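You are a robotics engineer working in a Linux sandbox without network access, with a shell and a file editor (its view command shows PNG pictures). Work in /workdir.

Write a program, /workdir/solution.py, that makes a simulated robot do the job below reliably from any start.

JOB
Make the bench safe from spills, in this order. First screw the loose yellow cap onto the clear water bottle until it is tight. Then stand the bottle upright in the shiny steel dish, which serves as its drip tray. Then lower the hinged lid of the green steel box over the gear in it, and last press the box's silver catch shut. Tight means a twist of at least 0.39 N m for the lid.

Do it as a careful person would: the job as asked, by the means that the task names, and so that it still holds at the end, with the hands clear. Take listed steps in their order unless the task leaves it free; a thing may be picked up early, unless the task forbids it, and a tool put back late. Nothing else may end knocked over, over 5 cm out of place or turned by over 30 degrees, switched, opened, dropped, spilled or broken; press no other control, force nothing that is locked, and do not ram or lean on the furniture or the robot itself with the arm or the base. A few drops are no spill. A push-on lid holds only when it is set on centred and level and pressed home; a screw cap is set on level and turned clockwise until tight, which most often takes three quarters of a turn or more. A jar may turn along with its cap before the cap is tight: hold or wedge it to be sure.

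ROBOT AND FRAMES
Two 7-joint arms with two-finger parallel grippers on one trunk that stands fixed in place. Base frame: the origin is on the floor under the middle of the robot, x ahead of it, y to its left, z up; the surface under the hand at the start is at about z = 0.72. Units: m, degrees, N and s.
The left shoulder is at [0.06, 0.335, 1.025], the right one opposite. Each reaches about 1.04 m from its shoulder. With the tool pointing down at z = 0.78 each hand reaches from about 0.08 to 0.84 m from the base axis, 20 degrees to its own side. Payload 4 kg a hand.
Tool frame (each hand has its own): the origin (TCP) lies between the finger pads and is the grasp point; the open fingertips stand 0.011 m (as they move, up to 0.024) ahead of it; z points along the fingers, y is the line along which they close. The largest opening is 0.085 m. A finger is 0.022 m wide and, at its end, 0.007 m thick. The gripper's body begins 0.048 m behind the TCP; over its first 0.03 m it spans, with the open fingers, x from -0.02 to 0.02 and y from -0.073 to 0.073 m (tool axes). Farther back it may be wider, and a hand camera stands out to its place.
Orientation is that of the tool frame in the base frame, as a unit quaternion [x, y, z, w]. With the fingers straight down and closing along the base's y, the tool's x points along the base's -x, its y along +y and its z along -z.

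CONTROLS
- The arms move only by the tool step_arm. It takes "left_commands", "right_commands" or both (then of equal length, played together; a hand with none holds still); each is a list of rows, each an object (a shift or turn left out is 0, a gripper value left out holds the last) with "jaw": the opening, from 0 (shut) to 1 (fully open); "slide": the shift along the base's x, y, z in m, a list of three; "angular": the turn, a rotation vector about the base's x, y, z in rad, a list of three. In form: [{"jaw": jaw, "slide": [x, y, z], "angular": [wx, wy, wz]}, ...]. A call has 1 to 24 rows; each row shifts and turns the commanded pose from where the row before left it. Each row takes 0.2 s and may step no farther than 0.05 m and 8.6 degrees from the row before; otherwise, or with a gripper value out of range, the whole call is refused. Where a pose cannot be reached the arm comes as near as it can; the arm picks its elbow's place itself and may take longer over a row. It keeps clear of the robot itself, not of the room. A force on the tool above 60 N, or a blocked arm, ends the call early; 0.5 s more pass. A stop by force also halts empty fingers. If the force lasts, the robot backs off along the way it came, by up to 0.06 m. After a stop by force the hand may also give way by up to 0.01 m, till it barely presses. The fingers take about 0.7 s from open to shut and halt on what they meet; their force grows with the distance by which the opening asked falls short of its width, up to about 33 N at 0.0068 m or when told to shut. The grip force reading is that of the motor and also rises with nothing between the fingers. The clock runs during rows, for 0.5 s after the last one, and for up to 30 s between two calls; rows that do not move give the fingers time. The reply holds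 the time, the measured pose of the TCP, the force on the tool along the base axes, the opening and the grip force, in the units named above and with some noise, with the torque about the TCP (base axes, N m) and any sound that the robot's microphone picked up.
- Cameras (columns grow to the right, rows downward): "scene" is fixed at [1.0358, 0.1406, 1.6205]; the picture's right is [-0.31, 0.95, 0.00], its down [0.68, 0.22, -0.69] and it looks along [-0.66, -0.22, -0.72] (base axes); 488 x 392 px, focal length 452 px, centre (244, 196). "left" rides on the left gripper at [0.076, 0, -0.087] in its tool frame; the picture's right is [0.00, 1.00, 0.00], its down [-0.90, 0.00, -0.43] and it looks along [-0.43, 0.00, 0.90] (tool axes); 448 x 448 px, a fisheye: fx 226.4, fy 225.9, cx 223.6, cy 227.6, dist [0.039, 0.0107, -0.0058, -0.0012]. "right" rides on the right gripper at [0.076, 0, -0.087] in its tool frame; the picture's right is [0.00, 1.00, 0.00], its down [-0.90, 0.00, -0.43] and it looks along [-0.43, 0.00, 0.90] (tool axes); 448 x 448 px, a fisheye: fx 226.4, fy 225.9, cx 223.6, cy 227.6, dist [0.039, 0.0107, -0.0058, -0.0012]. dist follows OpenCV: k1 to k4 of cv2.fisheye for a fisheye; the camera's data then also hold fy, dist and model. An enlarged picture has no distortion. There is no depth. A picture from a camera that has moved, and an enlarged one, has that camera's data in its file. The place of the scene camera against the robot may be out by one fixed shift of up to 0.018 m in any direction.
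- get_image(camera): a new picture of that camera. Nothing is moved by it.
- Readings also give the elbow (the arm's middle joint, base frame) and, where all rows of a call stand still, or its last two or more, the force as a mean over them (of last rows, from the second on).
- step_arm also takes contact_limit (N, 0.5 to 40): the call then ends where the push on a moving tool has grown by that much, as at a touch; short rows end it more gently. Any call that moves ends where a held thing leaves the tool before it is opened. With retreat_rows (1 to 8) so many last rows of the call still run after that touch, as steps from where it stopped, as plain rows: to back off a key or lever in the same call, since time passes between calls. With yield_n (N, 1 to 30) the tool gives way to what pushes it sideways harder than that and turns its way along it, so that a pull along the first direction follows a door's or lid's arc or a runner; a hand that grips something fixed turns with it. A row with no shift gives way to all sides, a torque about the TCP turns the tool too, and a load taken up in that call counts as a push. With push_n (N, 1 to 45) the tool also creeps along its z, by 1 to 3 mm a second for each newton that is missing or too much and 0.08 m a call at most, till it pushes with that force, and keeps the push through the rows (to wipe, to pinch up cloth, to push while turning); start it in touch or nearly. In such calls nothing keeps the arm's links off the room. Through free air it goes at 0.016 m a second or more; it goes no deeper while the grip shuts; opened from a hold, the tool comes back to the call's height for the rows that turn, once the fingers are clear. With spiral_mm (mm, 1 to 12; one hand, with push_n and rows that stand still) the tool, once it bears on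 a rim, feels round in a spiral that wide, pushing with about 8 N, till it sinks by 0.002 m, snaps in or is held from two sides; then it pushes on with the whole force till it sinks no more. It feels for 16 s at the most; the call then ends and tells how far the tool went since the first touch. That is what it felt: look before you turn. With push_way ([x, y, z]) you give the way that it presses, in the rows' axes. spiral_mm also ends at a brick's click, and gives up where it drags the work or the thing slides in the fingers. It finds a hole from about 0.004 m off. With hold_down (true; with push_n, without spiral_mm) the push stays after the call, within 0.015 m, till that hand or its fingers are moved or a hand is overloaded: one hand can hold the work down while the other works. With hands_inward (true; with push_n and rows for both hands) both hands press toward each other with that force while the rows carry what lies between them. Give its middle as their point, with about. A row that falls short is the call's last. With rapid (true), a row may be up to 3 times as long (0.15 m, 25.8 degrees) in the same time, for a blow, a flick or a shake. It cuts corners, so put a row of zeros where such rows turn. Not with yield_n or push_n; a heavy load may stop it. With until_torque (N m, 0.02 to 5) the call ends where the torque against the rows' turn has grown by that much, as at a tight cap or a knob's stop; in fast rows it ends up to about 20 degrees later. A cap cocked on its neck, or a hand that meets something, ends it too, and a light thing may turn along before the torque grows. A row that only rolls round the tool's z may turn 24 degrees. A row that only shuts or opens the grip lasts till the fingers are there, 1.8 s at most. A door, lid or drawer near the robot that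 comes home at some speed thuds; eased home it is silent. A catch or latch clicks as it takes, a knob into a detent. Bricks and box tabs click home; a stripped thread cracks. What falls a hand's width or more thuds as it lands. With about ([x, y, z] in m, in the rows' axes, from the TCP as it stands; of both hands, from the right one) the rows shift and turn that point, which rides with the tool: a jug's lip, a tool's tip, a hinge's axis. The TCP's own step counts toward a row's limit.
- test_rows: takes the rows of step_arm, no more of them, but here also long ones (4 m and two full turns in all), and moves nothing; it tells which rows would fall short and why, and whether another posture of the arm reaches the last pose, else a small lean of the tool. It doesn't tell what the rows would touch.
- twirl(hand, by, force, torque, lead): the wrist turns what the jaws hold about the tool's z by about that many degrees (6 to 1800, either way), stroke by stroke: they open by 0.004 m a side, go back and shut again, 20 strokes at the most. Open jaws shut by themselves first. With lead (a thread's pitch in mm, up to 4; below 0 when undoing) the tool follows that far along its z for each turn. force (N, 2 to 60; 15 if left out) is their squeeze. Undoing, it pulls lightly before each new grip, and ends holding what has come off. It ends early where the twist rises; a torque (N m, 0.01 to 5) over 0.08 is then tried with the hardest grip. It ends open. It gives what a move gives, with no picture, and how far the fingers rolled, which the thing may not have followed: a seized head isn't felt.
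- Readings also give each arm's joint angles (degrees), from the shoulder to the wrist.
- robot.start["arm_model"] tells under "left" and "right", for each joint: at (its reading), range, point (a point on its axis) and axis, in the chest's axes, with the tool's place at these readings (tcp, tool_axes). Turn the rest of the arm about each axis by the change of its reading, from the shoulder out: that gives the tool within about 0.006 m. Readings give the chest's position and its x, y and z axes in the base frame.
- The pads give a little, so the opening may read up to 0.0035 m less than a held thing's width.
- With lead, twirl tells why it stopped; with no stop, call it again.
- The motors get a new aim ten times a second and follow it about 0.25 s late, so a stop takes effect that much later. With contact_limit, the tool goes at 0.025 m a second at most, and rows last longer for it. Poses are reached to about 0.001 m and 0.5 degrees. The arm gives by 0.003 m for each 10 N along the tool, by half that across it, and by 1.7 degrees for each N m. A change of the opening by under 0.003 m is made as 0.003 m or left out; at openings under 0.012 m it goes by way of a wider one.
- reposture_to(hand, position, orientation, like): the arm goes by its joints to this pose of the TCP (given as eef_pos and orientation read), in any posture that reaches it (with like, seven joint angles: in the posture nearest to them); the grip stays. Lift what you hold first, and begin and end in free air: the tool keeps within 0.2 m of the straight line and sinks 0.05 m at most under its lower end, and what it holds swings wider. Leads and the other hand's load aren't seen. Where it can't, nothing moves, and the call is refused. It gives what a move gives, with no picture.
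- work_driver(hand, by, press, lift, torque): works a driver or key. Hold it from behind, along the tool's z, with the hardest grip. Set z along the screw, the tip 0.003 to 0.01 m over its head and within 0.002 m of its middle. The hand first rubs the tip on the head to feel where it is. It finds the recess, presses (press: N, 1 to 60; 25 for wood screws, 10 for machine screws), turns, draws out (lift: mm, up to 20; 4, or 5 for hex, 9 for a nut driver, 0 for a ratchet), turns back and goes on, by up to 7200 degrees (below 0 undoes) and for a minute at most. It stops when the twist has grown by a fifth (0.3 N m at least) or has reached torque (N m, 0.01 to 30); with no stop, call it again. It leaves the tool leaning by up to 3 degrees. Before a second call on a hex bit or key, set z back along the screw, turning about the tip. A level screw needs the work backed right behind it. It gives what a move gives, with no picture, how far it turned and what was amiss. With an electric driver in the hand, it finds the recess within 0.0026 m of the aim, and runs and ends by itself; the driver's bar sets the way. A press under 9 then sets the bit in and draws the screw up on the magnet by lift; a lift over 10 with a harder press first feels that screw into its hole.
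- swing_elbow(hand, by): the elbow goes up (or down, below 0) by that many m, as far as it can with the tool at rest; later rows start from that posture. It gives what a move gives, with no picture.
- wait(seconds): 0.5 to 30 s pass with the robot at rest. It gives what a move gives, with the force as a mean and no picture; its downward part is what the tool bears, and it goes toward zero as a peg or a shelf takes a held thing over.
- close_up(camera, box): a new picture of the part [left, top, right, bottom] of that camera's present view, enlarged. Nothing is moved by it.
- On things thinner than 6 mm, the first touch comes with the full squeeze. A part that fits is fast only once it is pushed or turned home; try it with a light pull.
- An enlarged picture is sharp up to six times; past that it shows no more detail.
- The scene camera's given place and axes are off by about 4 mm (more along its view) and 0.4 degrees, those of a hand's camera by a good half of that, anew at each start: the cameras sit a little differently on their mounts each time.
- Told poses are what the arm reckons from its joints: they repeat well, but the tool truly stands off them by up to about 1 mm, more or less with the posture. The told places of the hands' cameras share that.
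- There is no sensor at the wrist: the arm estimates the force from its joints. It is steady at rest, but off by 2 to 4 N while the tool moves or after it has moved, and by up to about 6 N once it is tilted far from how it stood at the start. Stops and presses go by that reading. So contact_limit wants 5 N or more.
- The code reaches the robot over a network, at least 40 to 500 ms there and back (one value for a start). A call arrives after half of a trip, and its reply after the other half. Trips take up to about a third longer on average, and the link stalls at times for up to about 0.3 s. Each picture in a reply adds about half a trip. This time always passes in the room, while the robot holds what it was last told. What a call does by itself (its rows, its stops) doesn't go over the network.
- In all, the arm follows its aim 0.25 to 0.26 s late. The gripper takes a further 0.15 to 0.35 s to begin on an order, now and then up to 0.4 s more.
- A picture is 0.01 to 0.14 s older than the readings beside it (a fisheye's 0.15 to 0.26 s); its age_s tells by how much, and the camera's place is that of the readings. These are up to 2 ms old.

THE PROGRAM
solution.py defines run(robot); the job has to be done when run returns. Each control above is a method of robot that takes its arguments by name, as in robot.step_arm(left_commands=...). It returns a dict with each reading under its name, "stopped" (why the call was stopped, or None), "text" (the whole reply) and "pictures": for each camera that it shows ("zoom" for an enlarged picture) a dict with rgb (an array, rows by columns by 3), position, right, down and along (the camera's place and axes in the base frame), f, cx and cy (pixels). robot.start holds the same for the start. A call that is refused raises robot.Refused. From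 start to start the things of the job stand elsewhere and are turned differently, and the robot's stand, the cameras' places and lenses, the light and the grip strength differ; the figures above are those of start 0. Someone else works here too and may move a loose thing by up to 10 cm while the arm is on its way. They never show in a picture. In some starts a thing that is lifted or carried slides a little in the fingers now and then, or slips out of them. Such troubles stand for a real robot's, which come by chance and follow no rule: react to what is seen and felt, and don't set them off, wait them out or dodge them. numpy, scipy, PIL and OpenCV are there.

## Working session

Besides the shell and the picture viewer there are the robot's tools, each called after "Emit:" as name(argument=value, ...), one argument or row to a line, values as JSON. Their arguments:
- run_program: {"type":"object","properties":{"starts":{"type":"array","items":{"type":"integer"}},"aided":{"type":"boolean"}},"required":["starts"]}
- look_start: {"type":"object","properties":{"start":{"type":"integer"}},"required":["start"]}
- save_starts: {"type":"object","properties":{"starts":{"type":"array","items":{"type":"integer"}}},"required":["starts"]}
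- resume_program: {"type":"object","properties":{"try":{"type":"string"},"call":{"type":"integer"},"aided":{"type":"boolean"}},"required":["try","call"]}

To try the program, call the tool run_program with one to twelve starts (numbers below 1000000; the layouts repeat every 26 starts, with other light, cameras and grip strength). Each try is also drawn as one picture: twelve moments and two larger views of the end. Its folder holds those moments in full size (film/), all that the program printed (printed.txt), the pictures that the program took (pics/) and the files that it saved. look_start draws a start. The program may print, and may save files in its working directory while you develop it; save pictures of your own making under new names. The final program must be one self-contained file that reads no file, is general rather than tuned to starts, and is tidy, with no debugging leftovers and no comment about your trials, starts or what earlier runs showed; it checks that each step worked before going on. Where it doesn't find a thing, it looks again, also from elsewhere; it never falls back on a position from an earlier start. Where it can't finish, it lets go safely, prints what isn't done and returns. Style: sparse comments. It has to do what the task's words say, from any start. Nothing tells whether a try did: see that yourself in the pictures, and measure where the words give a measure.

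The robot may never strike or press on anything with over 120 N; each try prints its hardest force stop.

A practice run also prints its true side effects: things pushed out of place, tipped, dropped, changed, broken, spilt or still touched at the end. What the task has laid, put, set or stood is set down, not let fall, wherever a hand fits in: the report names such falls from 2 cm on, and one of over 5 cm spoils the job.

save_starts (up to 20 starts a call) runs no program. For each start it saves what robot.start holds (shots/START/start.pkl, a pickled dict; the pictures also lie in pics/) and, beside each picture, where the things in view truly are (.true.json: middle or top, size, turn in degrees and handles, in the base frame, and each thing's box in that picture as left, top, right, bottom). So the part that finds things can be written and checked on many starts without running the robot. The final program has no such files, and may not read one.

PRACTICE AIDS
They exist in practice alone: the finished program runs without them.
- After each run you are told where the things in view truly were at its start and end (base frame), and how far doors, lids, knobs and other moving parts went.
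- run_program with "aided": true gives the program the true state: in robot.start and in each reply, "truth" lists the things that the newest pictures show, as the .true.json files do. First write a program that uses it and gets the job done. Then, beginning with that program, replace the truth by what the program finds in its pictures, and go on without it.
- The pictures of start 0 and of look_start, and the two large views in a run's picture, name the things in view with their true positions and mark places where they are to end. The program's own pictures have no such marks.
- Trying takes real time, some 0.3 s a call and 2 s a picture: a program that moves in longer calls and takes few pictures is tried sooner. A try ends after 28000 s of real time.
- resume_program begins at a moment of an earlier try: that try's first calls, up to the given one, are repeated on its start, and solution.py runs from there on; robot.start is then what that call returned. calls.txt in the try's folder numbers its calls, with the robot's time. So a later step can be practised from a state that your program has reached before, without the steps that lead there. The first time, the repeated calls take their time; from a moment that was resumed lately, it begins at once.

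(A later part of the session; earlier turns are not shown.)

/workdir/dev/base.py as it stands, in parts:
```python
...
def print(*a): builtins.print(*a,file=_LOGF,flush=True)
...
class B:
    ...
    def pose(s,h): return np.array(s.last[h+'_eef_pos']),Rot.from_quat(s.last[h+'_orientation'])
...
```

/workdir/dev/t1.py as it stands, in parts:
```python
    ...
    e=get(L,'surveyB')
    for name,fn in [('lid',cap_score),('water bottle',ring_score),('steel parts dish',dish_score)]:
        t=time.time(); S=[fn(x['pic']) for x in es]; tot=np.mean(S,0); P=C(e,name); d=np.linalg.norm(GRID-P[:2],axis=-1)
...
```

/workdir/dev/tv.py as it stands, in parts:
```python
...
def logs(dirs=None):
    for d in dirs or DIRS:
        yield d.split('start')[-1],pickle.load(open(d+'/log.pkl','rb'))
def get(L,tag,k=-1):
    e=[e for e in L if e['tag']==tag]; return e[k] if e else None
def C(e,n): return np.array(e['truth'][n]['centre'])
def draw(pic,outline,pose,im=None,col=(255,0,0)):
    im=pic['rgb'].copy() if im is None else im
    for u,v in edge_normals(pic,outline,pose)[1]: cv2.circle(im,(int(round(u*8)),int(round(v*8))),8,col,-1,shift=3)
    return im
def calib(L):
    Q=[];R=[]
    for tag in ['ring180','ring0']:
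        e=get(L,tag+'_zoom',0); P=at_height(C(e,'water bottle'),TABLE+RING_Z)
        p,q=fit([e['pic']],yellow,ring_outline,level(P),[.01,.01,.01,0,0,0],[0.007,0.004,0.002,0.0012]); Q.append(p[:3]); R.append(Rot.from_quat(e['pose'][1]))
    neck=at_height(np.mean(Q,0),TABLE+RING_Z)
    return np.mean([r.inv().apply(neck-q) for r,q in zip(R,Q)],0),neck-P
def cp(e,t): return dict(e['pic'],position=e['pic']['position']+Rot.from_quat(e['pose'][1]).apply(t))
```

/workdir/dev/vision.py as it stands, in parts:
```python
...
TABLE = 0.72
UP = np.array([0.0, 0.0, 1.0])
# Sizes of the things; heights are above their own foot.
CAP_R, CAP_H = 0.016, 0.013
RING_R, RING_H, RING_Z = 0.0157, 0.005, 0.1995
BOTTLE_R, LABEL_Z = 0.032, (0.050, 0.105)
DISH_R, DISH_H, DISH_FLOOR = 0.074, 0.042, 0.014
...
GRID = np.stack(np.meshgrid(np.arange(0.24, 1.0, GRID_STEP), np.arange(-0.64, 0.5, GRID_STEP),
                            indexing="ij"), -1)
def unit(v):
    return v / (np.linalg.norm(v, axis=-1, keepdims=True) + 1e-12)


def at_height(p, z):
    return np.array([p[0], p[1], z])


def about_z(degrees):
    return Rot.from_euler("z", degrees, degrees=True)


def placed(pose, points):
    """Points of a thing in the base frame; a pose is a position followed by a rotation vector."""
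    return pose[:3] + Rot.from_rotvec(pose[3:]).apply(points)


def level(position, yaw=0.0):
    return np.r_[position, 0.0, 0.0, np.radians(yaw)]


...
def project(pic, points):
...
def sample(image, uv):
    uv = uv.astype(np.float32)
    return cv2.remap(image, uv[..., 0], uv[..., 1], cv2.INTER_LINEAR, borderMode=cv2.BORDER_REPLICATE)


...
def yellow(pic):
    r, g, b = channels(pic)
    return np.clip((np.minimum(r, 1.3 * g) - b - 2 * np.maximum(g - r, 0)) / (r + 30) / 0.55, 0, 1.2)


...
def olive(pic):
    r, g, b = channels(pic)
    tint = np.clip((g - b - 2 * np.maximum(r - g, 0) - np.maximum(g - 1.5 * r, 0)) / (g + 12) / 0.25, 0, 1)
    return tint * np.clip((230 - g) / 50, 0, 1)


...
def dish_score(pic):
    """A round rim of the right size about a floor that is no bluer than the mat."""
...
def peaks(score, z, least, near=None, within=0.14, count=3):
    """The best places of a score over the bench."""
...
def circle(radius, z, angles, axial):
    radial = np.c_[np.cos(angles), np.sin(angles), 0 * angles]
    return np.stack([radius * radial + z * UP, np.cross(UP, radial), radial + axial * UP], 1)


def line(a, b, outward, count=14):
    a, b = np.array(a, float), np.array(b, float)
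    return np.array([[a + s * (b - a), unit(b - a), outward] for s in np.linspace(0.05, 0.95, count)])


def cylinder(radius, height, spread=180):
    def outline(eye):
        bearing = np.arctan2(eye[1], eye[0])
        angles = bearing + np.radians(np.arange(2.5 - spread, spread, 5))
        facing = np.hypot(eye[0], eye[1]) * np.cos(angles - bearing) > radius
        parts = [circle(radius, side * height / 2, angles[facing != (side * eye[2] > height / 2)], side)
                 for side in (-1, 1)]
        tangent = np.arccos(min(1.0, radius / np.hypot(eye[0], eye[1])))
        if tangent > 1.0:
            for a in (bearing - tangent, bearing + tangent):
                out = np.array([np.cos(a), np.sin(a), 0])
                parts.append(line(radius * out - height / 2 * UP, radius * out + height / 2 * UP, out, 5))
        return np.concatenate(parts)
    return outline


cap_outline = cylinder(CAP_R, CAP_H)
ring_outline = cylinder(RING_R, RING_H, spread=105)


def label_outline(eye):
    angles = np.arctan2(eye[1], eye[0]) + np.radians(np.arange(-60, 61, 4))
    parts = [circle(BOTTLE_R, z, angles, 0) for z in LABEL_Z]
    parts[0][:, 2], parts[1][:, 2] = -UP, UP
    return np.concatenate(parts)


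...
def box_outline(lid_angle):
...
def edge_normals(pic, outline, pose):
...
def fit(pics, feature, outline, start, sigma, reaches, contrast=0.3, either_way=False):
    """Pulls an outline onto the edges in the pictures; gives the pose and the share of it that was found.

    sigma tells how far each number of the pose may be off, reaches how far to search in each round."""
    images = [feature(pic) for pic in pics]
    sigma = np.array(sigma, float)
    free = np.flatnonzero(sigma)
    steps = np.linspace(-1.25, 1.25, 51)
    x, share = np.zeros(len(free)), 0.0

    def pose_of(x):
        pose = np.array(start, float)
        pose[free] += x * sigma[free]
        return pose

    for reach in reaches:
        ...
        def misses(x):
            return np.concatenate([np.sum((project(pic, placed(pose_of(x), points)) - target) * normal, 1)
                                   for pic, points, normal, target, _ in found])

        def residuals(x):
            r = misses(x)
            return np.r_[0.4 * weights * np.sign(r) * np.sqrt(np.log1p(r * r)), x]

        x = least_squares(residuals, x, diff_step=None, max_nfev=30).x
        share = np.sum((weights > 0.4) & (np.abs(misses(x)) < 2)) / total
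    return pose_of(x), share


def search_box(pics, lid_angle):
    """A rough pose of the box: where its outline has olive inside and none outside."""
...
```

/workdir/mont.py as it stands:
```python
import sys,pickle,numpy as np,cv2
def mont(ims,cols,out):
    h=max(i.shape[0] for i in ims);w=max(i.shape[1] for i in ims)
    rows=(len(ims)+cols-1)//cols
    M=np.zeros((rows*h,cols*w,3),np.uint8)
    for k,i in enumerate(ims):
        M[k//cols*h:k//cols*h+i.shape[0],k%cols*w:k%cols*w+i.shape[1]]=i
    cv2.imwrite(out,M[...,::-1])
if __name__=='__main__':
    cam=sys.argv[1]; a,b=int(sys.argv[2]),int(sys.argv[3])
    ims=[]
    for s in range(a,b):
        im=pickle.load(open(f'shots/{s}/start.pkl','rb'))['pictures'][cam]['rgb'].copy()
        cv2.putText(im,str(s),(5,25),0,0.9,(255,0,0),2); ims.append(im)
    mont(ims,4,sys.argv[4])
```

View /workdir/pics/a.png

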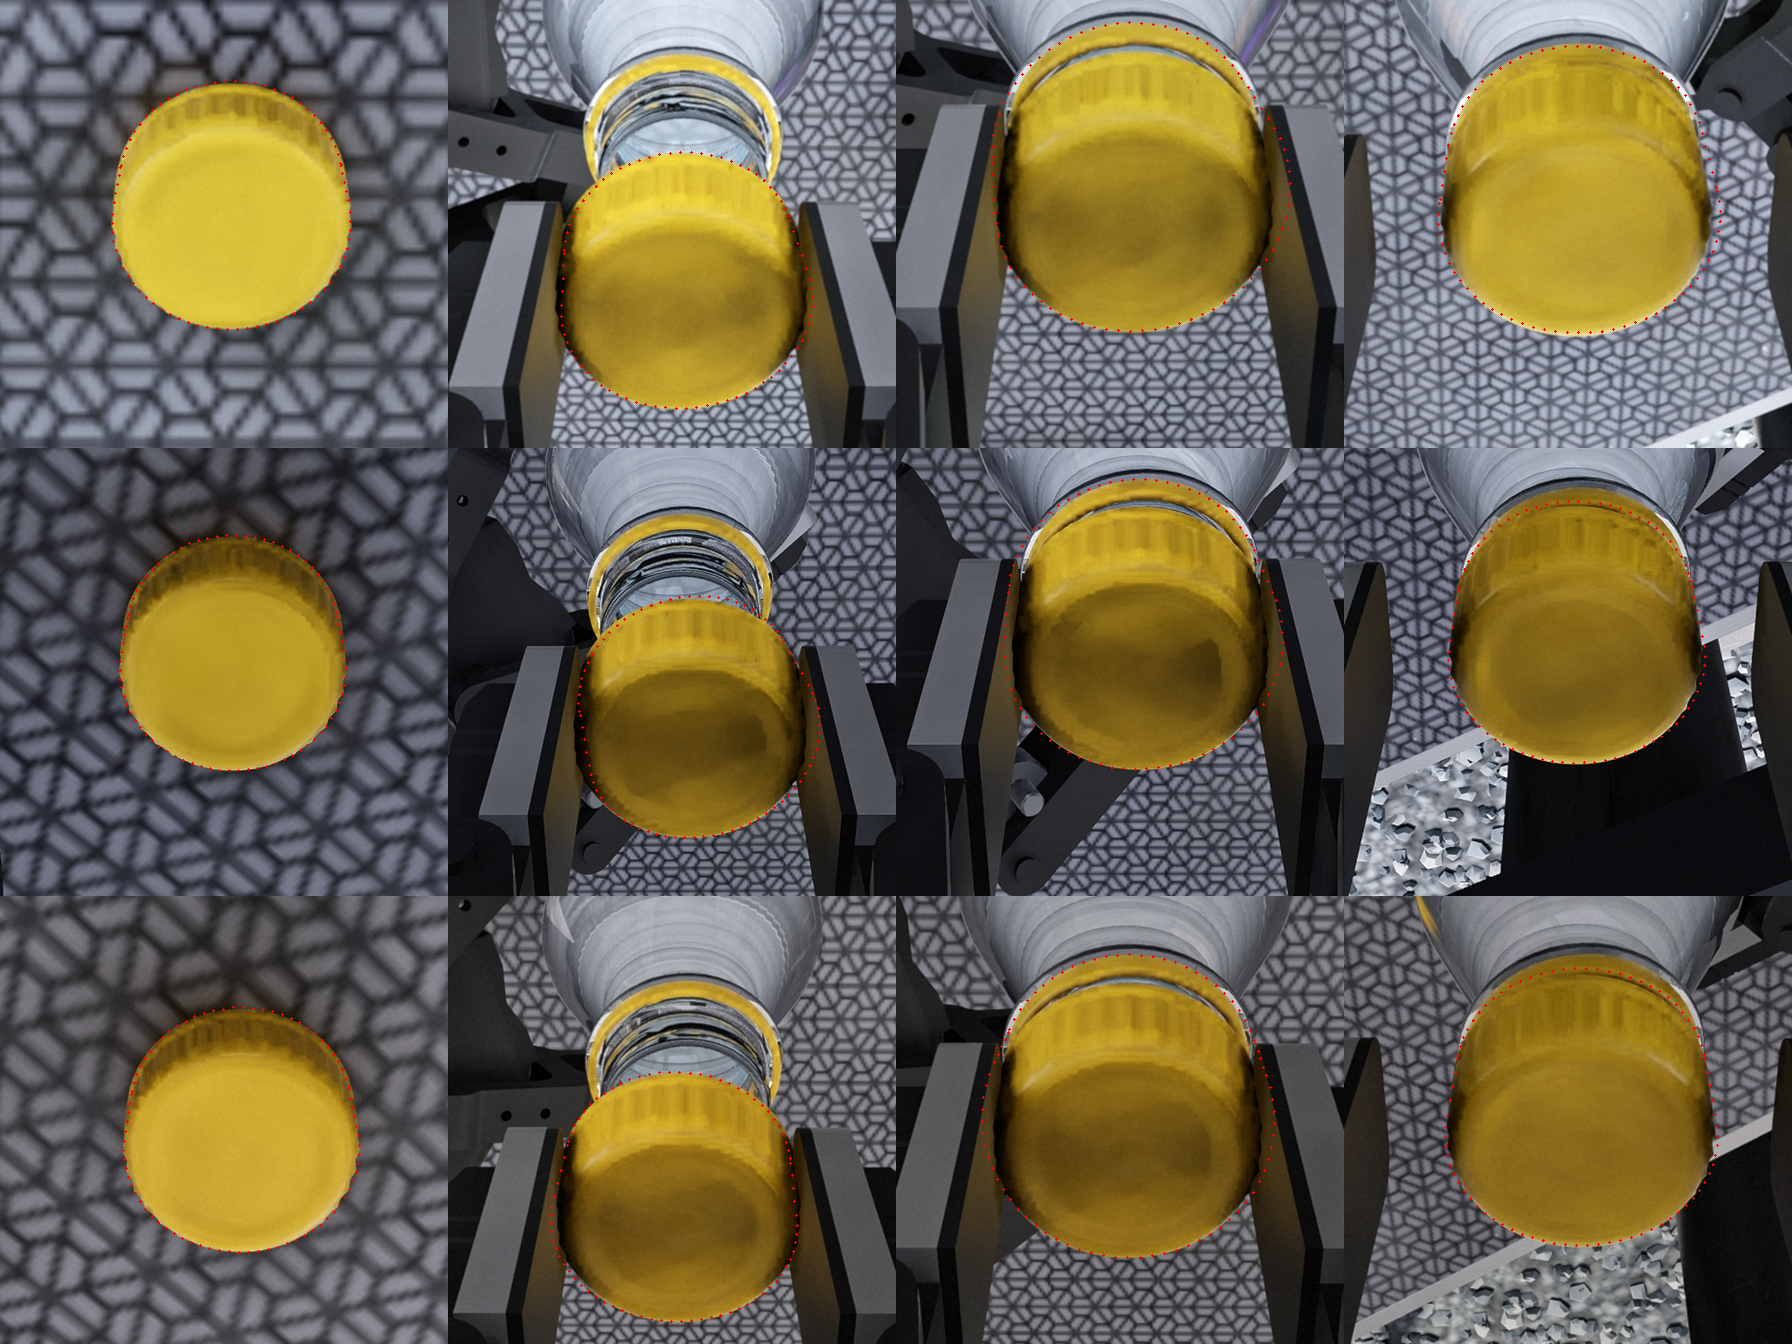

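```bash
cd /workdir/dev && python3 - <<'E'
s=open('vision.py').read()
s=s.replace('''def cylinder(radius, height, spread=180):
    def outline(eye):
        bearing = np.arctan2(eye[1], eye[0])
        angles = bearing + np.radians(np.arange(2.5 - spread, spread, 5))
        facing = np.hypot(eye[0], eye[1]) * np.cos(angles - bearing) > radius
        parts = [circle(radius, side * height / 2, angles[facing != (side * eye[2] > height / 2)], side)
                 for side in (-1, 1)]
        tangent = np.arccos(min(1.0, radius / np.hypot(eye[0], eye[1])))
        if tangent > 1.0:
            for a in (bearing - tangent, bearing + tangent):
                out = np.array([np.cos(a), np.sin(a), 0])
                parts.append(line(radius * out - height / 2 * UP, radius * out + height / 2 * UP, out, 5))
        return np.concatenate(parts)
    return outline


cap_outline = cylinder(CAP_R, CAP_H)
ring_outline = cylinder(RING_R, RING_H, spread=105)
''','''def round_thing(profile, sector=(0, 180)):
    """The silhouette of a turned shape, given by (radius, height) from the bottom up; sector counts from the eye."""
    profile = np.array(profile)
    walls = np.r_[[[0, -1]], unit(np.diff(profile, axis=0)[:, ::-1] * [1, -1]), [[0, 1]]]
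    off = np.radians(np.arange(sector[0] + 2.5, sector[1], 5))
    off = np.r_[-off, off]

    def outline(eye):
        bearing, away = np.arctan2(eye[1], eye[0]), np.hypot(eye[0], eye[1])
        parts = []
        for (r, z), below, above in zip(profile, walls, walls[1:]):
            sight = np.c_[away * np.cos(off) - r, np.full(len(off), eye[2] - z)]
            radial, axial = below + above
            parts.append(circle(r, z, bearing + off[(sight @ below > 0) != (sight @ above > 0)], axial / radial))
        if away > 2 * abs(eye[2]):
            (r, low), (_, high) = profile[0], profile[-1]
            for a in bearing + np.arccos(min(1.0, r / away)) * np.array([-1, 1]):
                out = np.array([np.cos(a), np.sin(a), 0])
                parts.append(line(r * out + low * UP, r * out + high * UP, out, 5))
        return np.concatenate(parts)
    return outline


cap_outline = round_thing(CAP_PROFILE)
cap_top_outline = round_thing(CAP_PROFILE, sector=(85, 180))
ring_outline = round_thing([(RING_R, -RING_H / 2), (RING_R, RING_H / 2)], sector=(0, 105))
''')
s=s.replace("CAP_R, CAP_H = 0.016, 0.013\n","CAP_R, CAP_H = 0.016, 0.013\nCAP_PROFILE = [(0.0152, -0.0065), (0.0158, -0.004), (0.0158, 0.004), (0.0145, 0.0065)]\n")
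s=s.replace('''        pose = np.array(start, float)
        pose[free] += x * sigma[free]
        return pose
''','''        change = np.zeros(6)
        change[free] = x * sigma[free]
        return np.r_[placed(start, change[:3]), (Rot.from_rotvec(start[3:]) * Rot.from_rotvec(change[3:])).as_rotvec()]
''').replace("sigma tells how far each number of the pose may be off","sigma tells how far the pose may be off in the thing's own axes").replace("diff_step=None, ","")
open('vision.py','w').write(s)
E
cat > t4.py <<'E'
from tv import *
import vision
data=[]
for s,L in logs():
    t,d=calib(L)
    for tag in ['cap2','capheld','over','near']:
        e=get(L,tag+'_zoom',0); P=C(e,'lid'); pic=cp(e,t); 
        if tag in('cap2','capheld'): P[2]=0.7265+(0.0003 if tag=='capheld' else 0)
        p,q=fit([pic],yellow,cap_outline,level(P),[.004,.004,.004,0,0,0],[0.005,0.003,0.002,0.0012])
        pts,uv,al,n,sc,_=edge_normals(pic,cap_outline,p); F=yellow(pic)
        st=np.linspace(-8,8,33); pr=sample(F,uv[:,None]+st[None,:,None]*n[:,None]); g=pr[:,:-8]-pr[:,8:]; k=g.argmax(1); ok=g.max(1)>0.45
        tg=(uv+st[4+k][:,None]*n)[ok]; data.append((tag,pic,P,tg,n[ok],sc[ok]))
A=np.radians(np.arange(0,360,2.0)); U=np.c_[np.cos(A),np.sin(A),0*A]
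def res(x,show=False):
    sh=x[:6]*1e-3; prof=[(sh[0],-0.0065),(sh[1],sh[2]),(sh[1],sh[3]),(sh[4],sh[5])]; R=[]
    M=np.concatenate([r*U+z*UP for r,z in prof])
    for i,(tag,pic,P,tg,n,sc) in enumerate(data):
        dx=x[6+3*i:9+3*i]; uv=project(pic,P+dx*1e-3+M)
        r=((uv@n.T).max(0)-np.sum(tg*n,1))/sc*1e3; R+= [r/0.3,dx/0.8]
        if show and i<8: print(tag,dx,np.sqrt(np.median(r**2)).round(3))
    R.append((x[:6]-[15.2,15.8,-4,4,14.5,6.5])/1.0)
    return np.concatenate(R)
x=least_squares(res,np.r_[15.2,15.8,-4,4,14.5,6.5,np.zeros(3*len(data))],loss='soft_l1',max_nfev=25).x
print(x[:6].round(2).tolist()); res(x,True); D=x[6:].reshape(-1,4,3); print(D.mean(0),D.std(0))
E
time python3 t4.py
```

```text
[15.88, 15.49, -4.0, 3.76, 14.47, 6.04]
cap2 [ 0.2 -0.5 -0.1] 0.057
capheld [-0.1 -0.7 -0.7] 0.038
over [-1.1 -0.3 -1.1] 0.065
near [-0.8 -1.4 -0.9] 0.039
cap2 [-1.4 -0.2  0.4] 0.061
capheld [-1.1  0.9 -0.2] 0.039
over [-1.  -0.4 -0.5] 0.064
near [-0.4  0.2 -0.8] 0.039
[[-0.4  0.2  0.1]
 [-0.4  0.1 -0.7]
 [-0.9 -0.6 -0.5]
 [-0.7 -0.4 -0.7]] [[1.  0.7 0.7]
 [0.8 0.7 0.5]
 [0.4 0.4 0.6]
 [0.4 0.5 0.6]]
real	0m7.798s
user	0m8.186s
sys	0m0.146s
```

```bash
cd /workdir/dev && sed -i 's/^CAP_PROFILE = .*/CAP_PROFILE = [(0.0159, -0.0065), (0.0155, 0.0038), (0.0145, 0.006)]/' vision.py && cat > t3.py <<'E'
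from tv import *
rng=np.random.default_rng(0); ims=[]; E={}
for s,L in logs():
    t,d=calib(L); out=[]
    for tag in ['cap1','cap2','capheld','over','near','seat','rest','tight','tight2']:
        e=get(L,tag+'_zoom',0); P=C(e,'lid'); pic=cp(e,t); R=Rot.from_quat(e['pose'][1]); y=R.apply([0,1,0]); yaw=np.degrees(np.arctan2(-y[0],y[1]))
        held=tag in('capheld','over','near'); top=tag in('seat','rest','tight','tight2')
        p,q=fit([pic],yellow,cap_top_outline if top else cap_outline,level(P+rng.normal(0,0.0015,3),yaw),[.01,.01,.01,0,0.15*held,0],[0.007,0.004,0.002,0.0012])
        tl=(Rot.from_rotvec(p[3:])*about_z(-yaw)).as_rotvec()
        E.setdefault(tag,[]).append(np.r_[(p[:3]-P-(d if tag[:3]!='cap' else 0))*1000,np.degrees(np.linalg.norm(tl)),q*100,(p[2]-0.93)*1000])
for k,v in E.items(): print(k,np.mean(v,0),np.std(v,0),np.min(v,0)[-2].round())
print(np.array(E['rest'])[:,-1],np.array(E['tight'])[:,-1],np.array(E['seat'])[:,-1])
E
python3 t3.py
cat > t5.py <<'E'
from tv import *
rng=np.random.default_rng(0); ims=[]; E={}
for s,L in logs():
    t,d=calib(L)
    for tag,ang in [('surveyD',105),('box0',105),('boxopen90',105),('boxopen270',105),('boxshut90',0),('boxshut270',0)]:
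        e=get(L,tag); 
        if not e: continue
        P=np.array(e['truth']['battery box lid']['pivot']); pic=cp(e,t); t0=time.time()
        g=search_box([pic],ang)
        p,q=fit([pic],olive,box_outline(ang),g,[.02,.02,0,0,0,0.1],[0.02,0.012,0.006,0.004])
        E.setdefault(tag,[]).append(np.r_[(g[:2]-P[:2])*1000,(p[:2]-P[:2])*1000,np.degrees(p[5]),q*100,time.time()-t0])
        if s in('2','5') : ims.append(draw(pic,box_outline(ang),p,im=pic['rgb'].copy() if s=='2' else np.dstack([(olive(pic)*255).astype(np.uint8)]*3)))
for k,v in E.items(): print(k,np.mean(v,0),np.std(v,0),np.min(v,0)[-2].round())
mont(ims,4,'../pics/a.png')
E
python3 t5.py
```

```text
cap1 [  -0.2   -0.1    4.7    0.    98.5 -199.3] [2.  1.  1.1 0.  1.8 1.1] 94.0
cap2 [  -0.4    0.2    0.9    0.   100.  -203.1] [1.1 0.8 0.7 0.  0.  0.7] 100.0
capheld [  -0.4    0.1   -1.     0.9   76.1 -204.2] [0.7 0.7 0.6 0.7 3.  0.6] 69.0
over [-0.6 -0.5 -0.7  2.  75.3 51.1] [0.5 0.5 0.6 0.9 2.6 0.8] 71.0
near [-0.5 -0.3 -0.7  0.4 77.2 26.8] [0.5 0.5 0.6 0.4 1.2 1.2] 75.0
seat [ 2.  -0.4 -3.   0.  87.1  0.7] [0.5 0.6 0.7 0.  4.5 2. ] 82.0
rest [-0.3 -0.4 -0.7  0.  99.4  2.3] [0.6 0.5 0.6 0.  1.1 0.6] 97.0
tight [ 0.2  0.  -0.6  0.  99.4 -0.6] [0.8 0.7 0.8 0.  1.1 0.8] 97.0
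tight2 [  0.6  -0.3   0.    0.  100.    0. ] [0.7 0.6 1.  0.  0.  1. ] 100.0
[1.4 2.4 3.1 2.6 1.9 1.9 2.  1.7 3.2] [-1.5 -0.6  0.4  0.  -1.6 -0.7 -1.1 -1.3  0.6] [ 0.6 -0.5  0.7  5.8  0.3 -0.2 -0.8 -1.2  1.3]
surveyD [-1.  -0.7 -1.  -2.6 -0.3 66.8  0.2] [ 3.   2.2  1.4  2.   0.2 11.6  0. ] 53.0
box0 [-2.7 -1.8 -1.4 -1.8 -0.3 67.9  0.2] [2.8 4.  1.5 2.5 0.5 9.2 0. ] 55.0
boxopen90 [-6.7 -1.1  1.5 -2.2 -0.3 69.7  0.2] [4.6 2.8 0.7 0.8 0.2 4.9 0. ] 64.0
boxopen270 [-4.   1.8 -0.1  1.3  0.1 75.7  0.2] [1.3 1.7 0.5 0.9 0.2 6.4 0. ] 63.0
boxshut90 [-2.   1.1  1.1 -1.5 -0.2 66.7  0.2] [2.1 1.  0.9 1.1 0.2 9.5 0. ] 52.0
boxshut270 [-2.4  4.  -0.4  1.1 -0.2 66.3  0.2] [2.4 0.9 0.7 0.8 0.2 8.9 0. ] 48.0
```

View /workdir/pics/a.png

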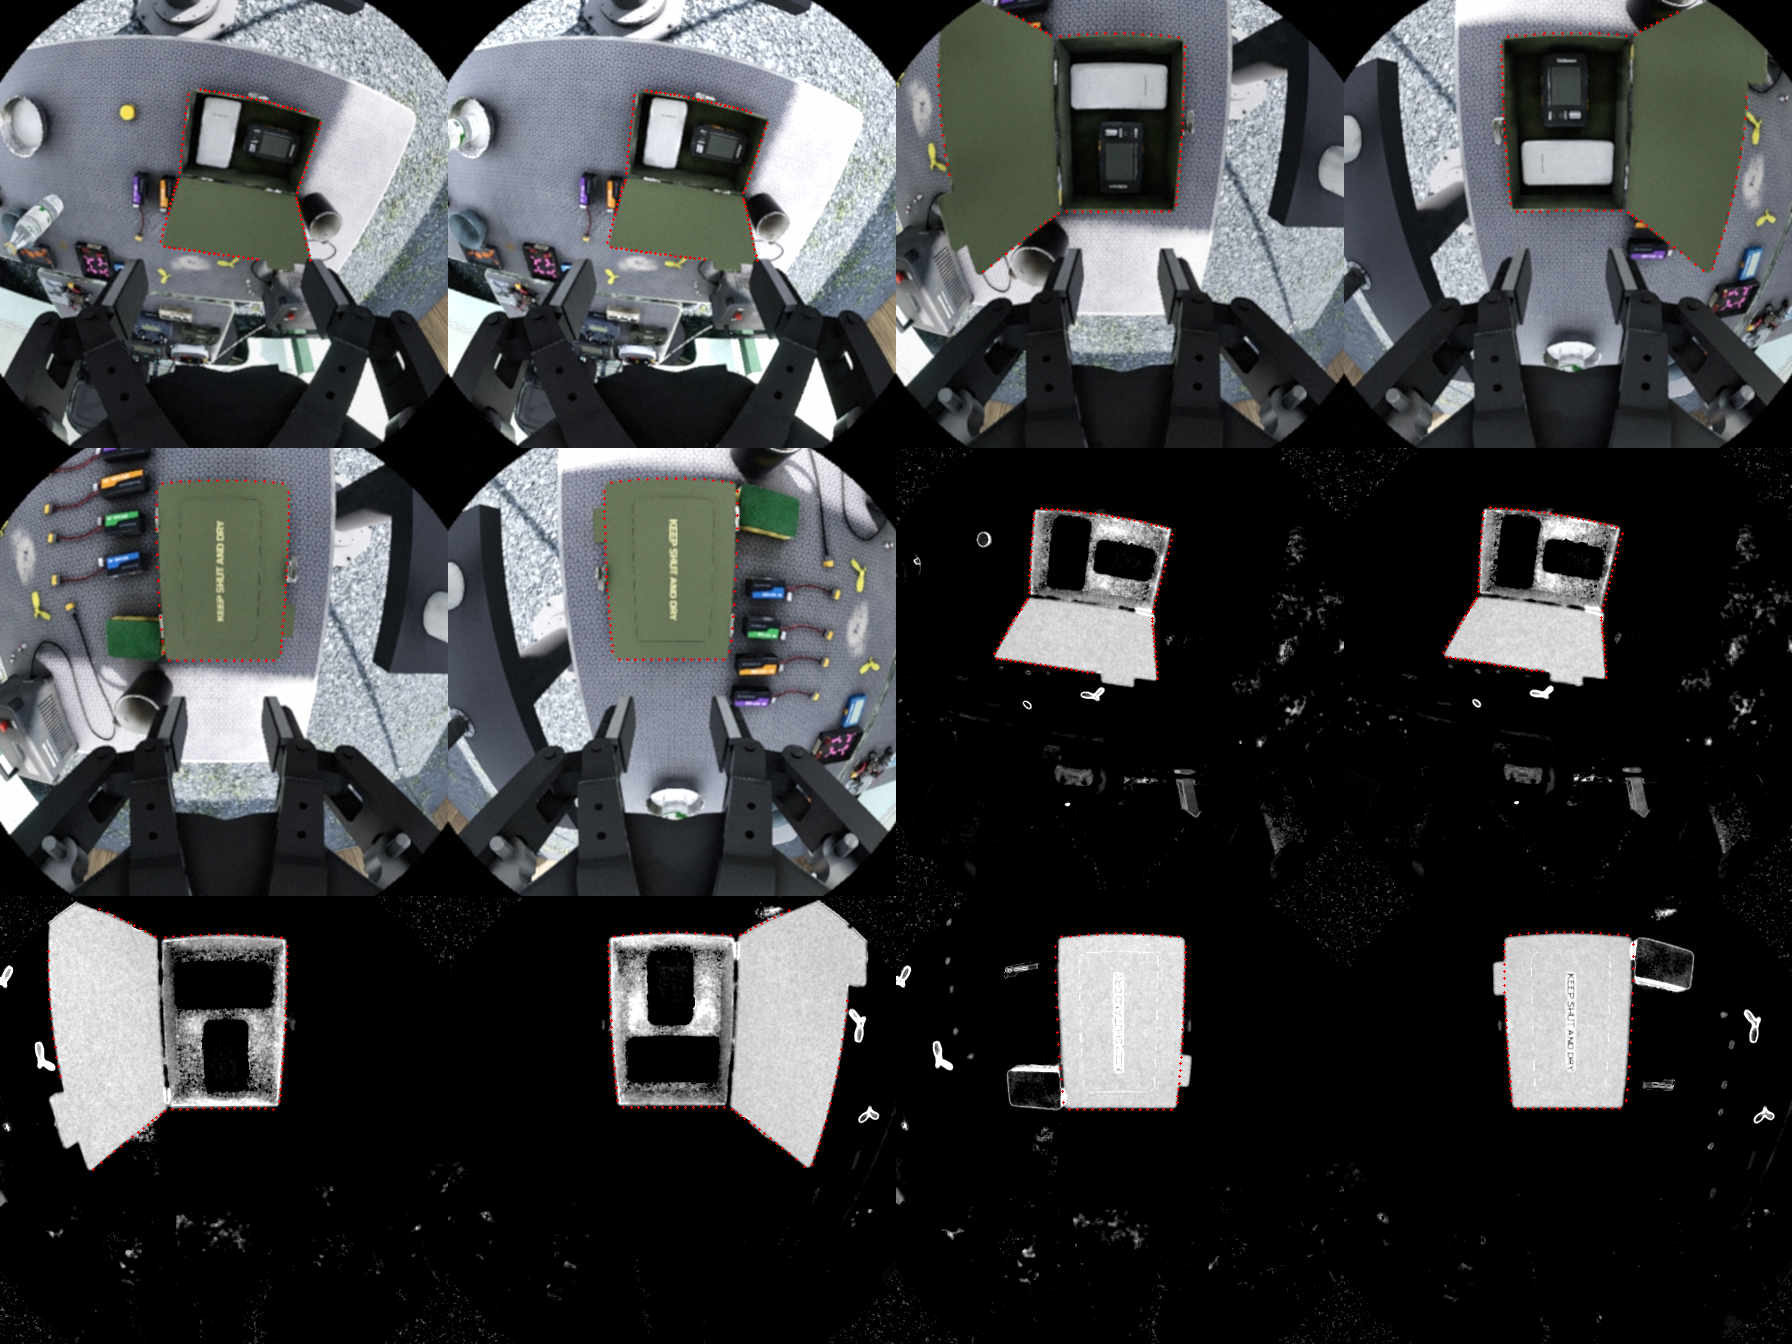

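```bash
cd /workdir/dev && cat > t6.py <<'E'
from tv import *
E={}
for s,L in logs():
    t,d=calib(L)
    for tag,ang in [('boxopen90',105),('boxopen270',105),('boxshut90',0),('boxshut270',0)]:
        e=get(L,tag); P=np.array(e['truth']['battery box lid']['pivot']); pic=cp(e,t)
        pts,uv,al,n,sc,_=edge_normals(pic,box_outline(ang),level(P)); F=olive(pic)
        st=np.linspace(-6,6,49); pr=sample(F,uv[:,None]+st[None,:,None]*n[:,None]); g=pr[:,:-12]-pr[:,12:]; k=g.argmax(1); ok=g.max(1)>0.3
        off=st[6+k]/sc*1000
        for p,o in zip(pts[ok],off[ok]):
            key=('lidside%+d'%np.sign(p[1]) if abs(p[1])>0.1165 else 'lidtop') if p[2]>0.005 else 'side%+d'%np.sign(p[1]) if abs(p[1])>0.1165 else 'front' if p[0]<-0.1 else 'back'
            E.setdefault((ang,key,tag[7:]),[]).append(o)
for k in sorted(E): print(k,np.median(E[k]).round(1),end='; ')
print()
rng=np.random.default_rng(0); ims=[]; E={}
for s,L in logs():
    t,d=calib(L)
    for tag in ['surveyA','surveyB','dishL1','dishL2','placedL','dish2','dish3']:
        e=get(L,tag); P=at_height(C(e,'steel parts dish'),TABLE+DISH_H); pic=cp(e,t) if e['cam']=='left' else e['pic']
        sc=dish_score(pic); g=peaks(sc,TABLE+DISH_H,0,near=P); g=g[0] if g else P+1; dd=np.linalg.norm(GRID-P[:2],axis=-1)
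        p,q=fit([pic],brightness,dish_outline,level(P+rng.normal(0,0.003,3)*[1,1,0]),[.01,.01,0,0,0,0],[0.01,0.006,0.006],contrast=0.15,either_way=True)
        E.setdefault(tag,[]).append(np.r_[np.linalg.norm(g-P)*1000,sc[dd<0.012].max()*100,sc[(dd>0.03)&(dd<0.14)].max()*100,(p[:2]-P[:2])*1000,q*100])
        if s in('2','5','10') and tag in('dishL1','dishL2','dish2','placedL'): ims.append(draw(pic,dish_outline,p))
for k,v in E.items(): v=np.array(v); print(k,'hough err',v[:,0].round(),'true',v[:,1].round(),'false',v[:,2].max().round(),'fit',v[:,3:].mean(0),v[:,3:].std(0))
mont(ims,4,'../pics/a.png')
for s,L in logs():
    e=get(L,'held'); R=Rot.from_quat(e['pose'][1]); out=[]
    for tag in ['held','carried','dish1','dish2','dish3']:
        e=get(L,tag)
        if not e: continue
        p0=np.array(e['pose'][0]); R=Rot.from_quat(e['pose'][1]); y=R.apply([0,1,0]); yaw=np.degrees(np.arctan2(-y[0],y[1]))
        lab=lambda eye:label_outline(eye+[0,0,0.115])-np.array([[0,0,0.115],[0,0,0],[0,0,0]])
        p,q=fit([e['pic']],green,lab,level(p0,yaw),[.003,.002,.01,0,0.1,0],[0.02,0.01,0.004,0.002])
        b=e['truth']['water bottle']
        out.append('%s %s %.1f q%.2f (true %.0f %d)'%(tag,about_z(-yaw).apply(p[:3]-p0)*1000,np.degrees((about_z(-yaw)*Rot.from_rotvec(p[3:])).as_rotvec()[1]),q,(b['centre'][2]+0.0085-p0[2])*1000,b['tilt']))
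    if s in('1','9','5','3'): print(s,*out,sep='\n   ')
E
python3 t6.py
```

```text
(0, 'back', '270') -3.2; (0, 'back', '90') -1.3; (0, 'front', '270') 0.0; (0, 'front', '90') -1.8; (0, 'side+1', '270') -0.3; (0, 'side+1', '90') -2.8; (0, 'side-1', '270') -2.4; (0, 'side-1', '90') 0.3; (105, 'front', '270') -0.3; (105, 'front', '90') -2.1; (105, 'lidside+1', '270') 1.6; (105, 'lidside+1', '90') -2.8; (105, 'lidside-1', '270') -1.0; (105, 'lidside-1', '90') 0.9; (105, 'lidtop', '270') 0.0; (105, 'lidtop', '90') 1.1; (105, 'side+1', '270') -0.7; (105, 'side+1', '90') -3.2; (105, 'side-1', '270') -2.9; (105, 'side-1', '90') 0.3; 
surveyA hough err [6. 2. 4. 4. 2. 4. 3. 6. 2.] true [71. 60. 60. 58. 59. 59. 53. 62. 72.] false 33.0 fit [-0.2 -0.2 68.9] [2.3 3.5 9.4]
surveyB hough err [7. 2. 1. 4. 2. 4. 4. 7. 2.] true [64. 61. 69. 63. 63. 63. 51. 62. 65.] false 38.0 fit [ 0.4 -0.7 65.4] [2.9 2.4 9.6]
dishL1 hough err [ 5.  2.  4. 15. 27. 24. 34.  2.  5.] true [65. 33. 59. 17.  9. 22. 14. 58. 54.] false 33.0 fit [-0.9  3.2 48.3] [ 1.6  2.9 15.3]
dishL2 hough err [5. 2. 5. 2. 3. 2. 3. 2. 3.] true [68. 60. 70. 59. 39. 57. 46. 62. 72.] false 37.0 fit [-1.9  2.2 63.2] [2.2 1.9 8. ]
placedL hough err [7. 1. 7. 1. 2. 3. 4. 2. 5.] true [56. 53. 65. 49. 41. 55. 41. 55. 58.] false 37.0 fit [-1.8  2.8 59.3] [2.  1.8 6.6]
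dish2 hough err [8. 8. 6. 5. 0. 2. 6. 3. 1.] true [39. 27. 30. 28. 26. 32. 32. 28. 31.] false 20.0 fit [-0.6 -3.1 39. ] [4.  4.6 6.4]
dish3 hough err [9. 4. 5. 5. 0. 7. 7. 3. 1.] true [52. 44. 43. 33. 30. 47. 47. 21. 33.] false 32.0 fit [-1.2 -0.6 45.8] [ 3.8  2.8 13.9]
3
   held [ 3.9  4.6 10.1] -1.1 q0.84 (true 1 0)
   carried [ 2.   3.4 10.9] -3.4 q0.73 (true -0 0)
   dish1 [3.5 4.8 9.2] 0.3 q0.90 (true -1 0)
   dish2 [3.3 4.5 9.2] 0.3 q0.82 (true -0 0)
   dish3 [3.1 4.7 9.3] -0.3 q0.84 (true 0 0)
5
   held [ 3.1  2.2 10.6] -7.3 q0.44 (true -1 0)
   carried [ 0.5  0.3 11.8] -1.4 q0.31 (true -1 1)
   dish1 [ 0.9  0.  11.1] -3.6 q0.27 (true -1 0)
   dish2 [ 2.9  2.3 10.8] -7.7 q0.44 (true 0 0)
   dish3 [ 1.1  0.3 11.3] -3.4 q0.27 (true -0 0)
9
   held [3.5 0.8 6.3] -0.6 q0.95 (true -1 0)
   carried [ 2.  -0.4 -5.3] -1.4 q0.79 (true -12 0)
   dish1 [ 2.   0.1 -5.5] -1.0 q0.87 (true -12 0)
   dish2 [ 2.4  0.3 -5.6] -0.5 q0.90 (true -12 0)
   dish3 [ 2.   0.  -5.2] -1.7 q0.82 (true -13 0)
1
   held [ 0.8 -0.3 13.7] -1.4 q0.50 (true 1 0)
   carried [6.6 0.6 9.9] -2.4 q0.81 (true 1 1)
   dish1 [ 4.4  0.  -0.8] -6.0 q1.00 (true -8 6)
   dish2 [ 4.3 -0.1 -0.5] -6.1 q0.98 (true -8 5)
   dish3 [ 4.6 -0.3 -0.5] -6.3 q0.95 (true -9 5)
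```

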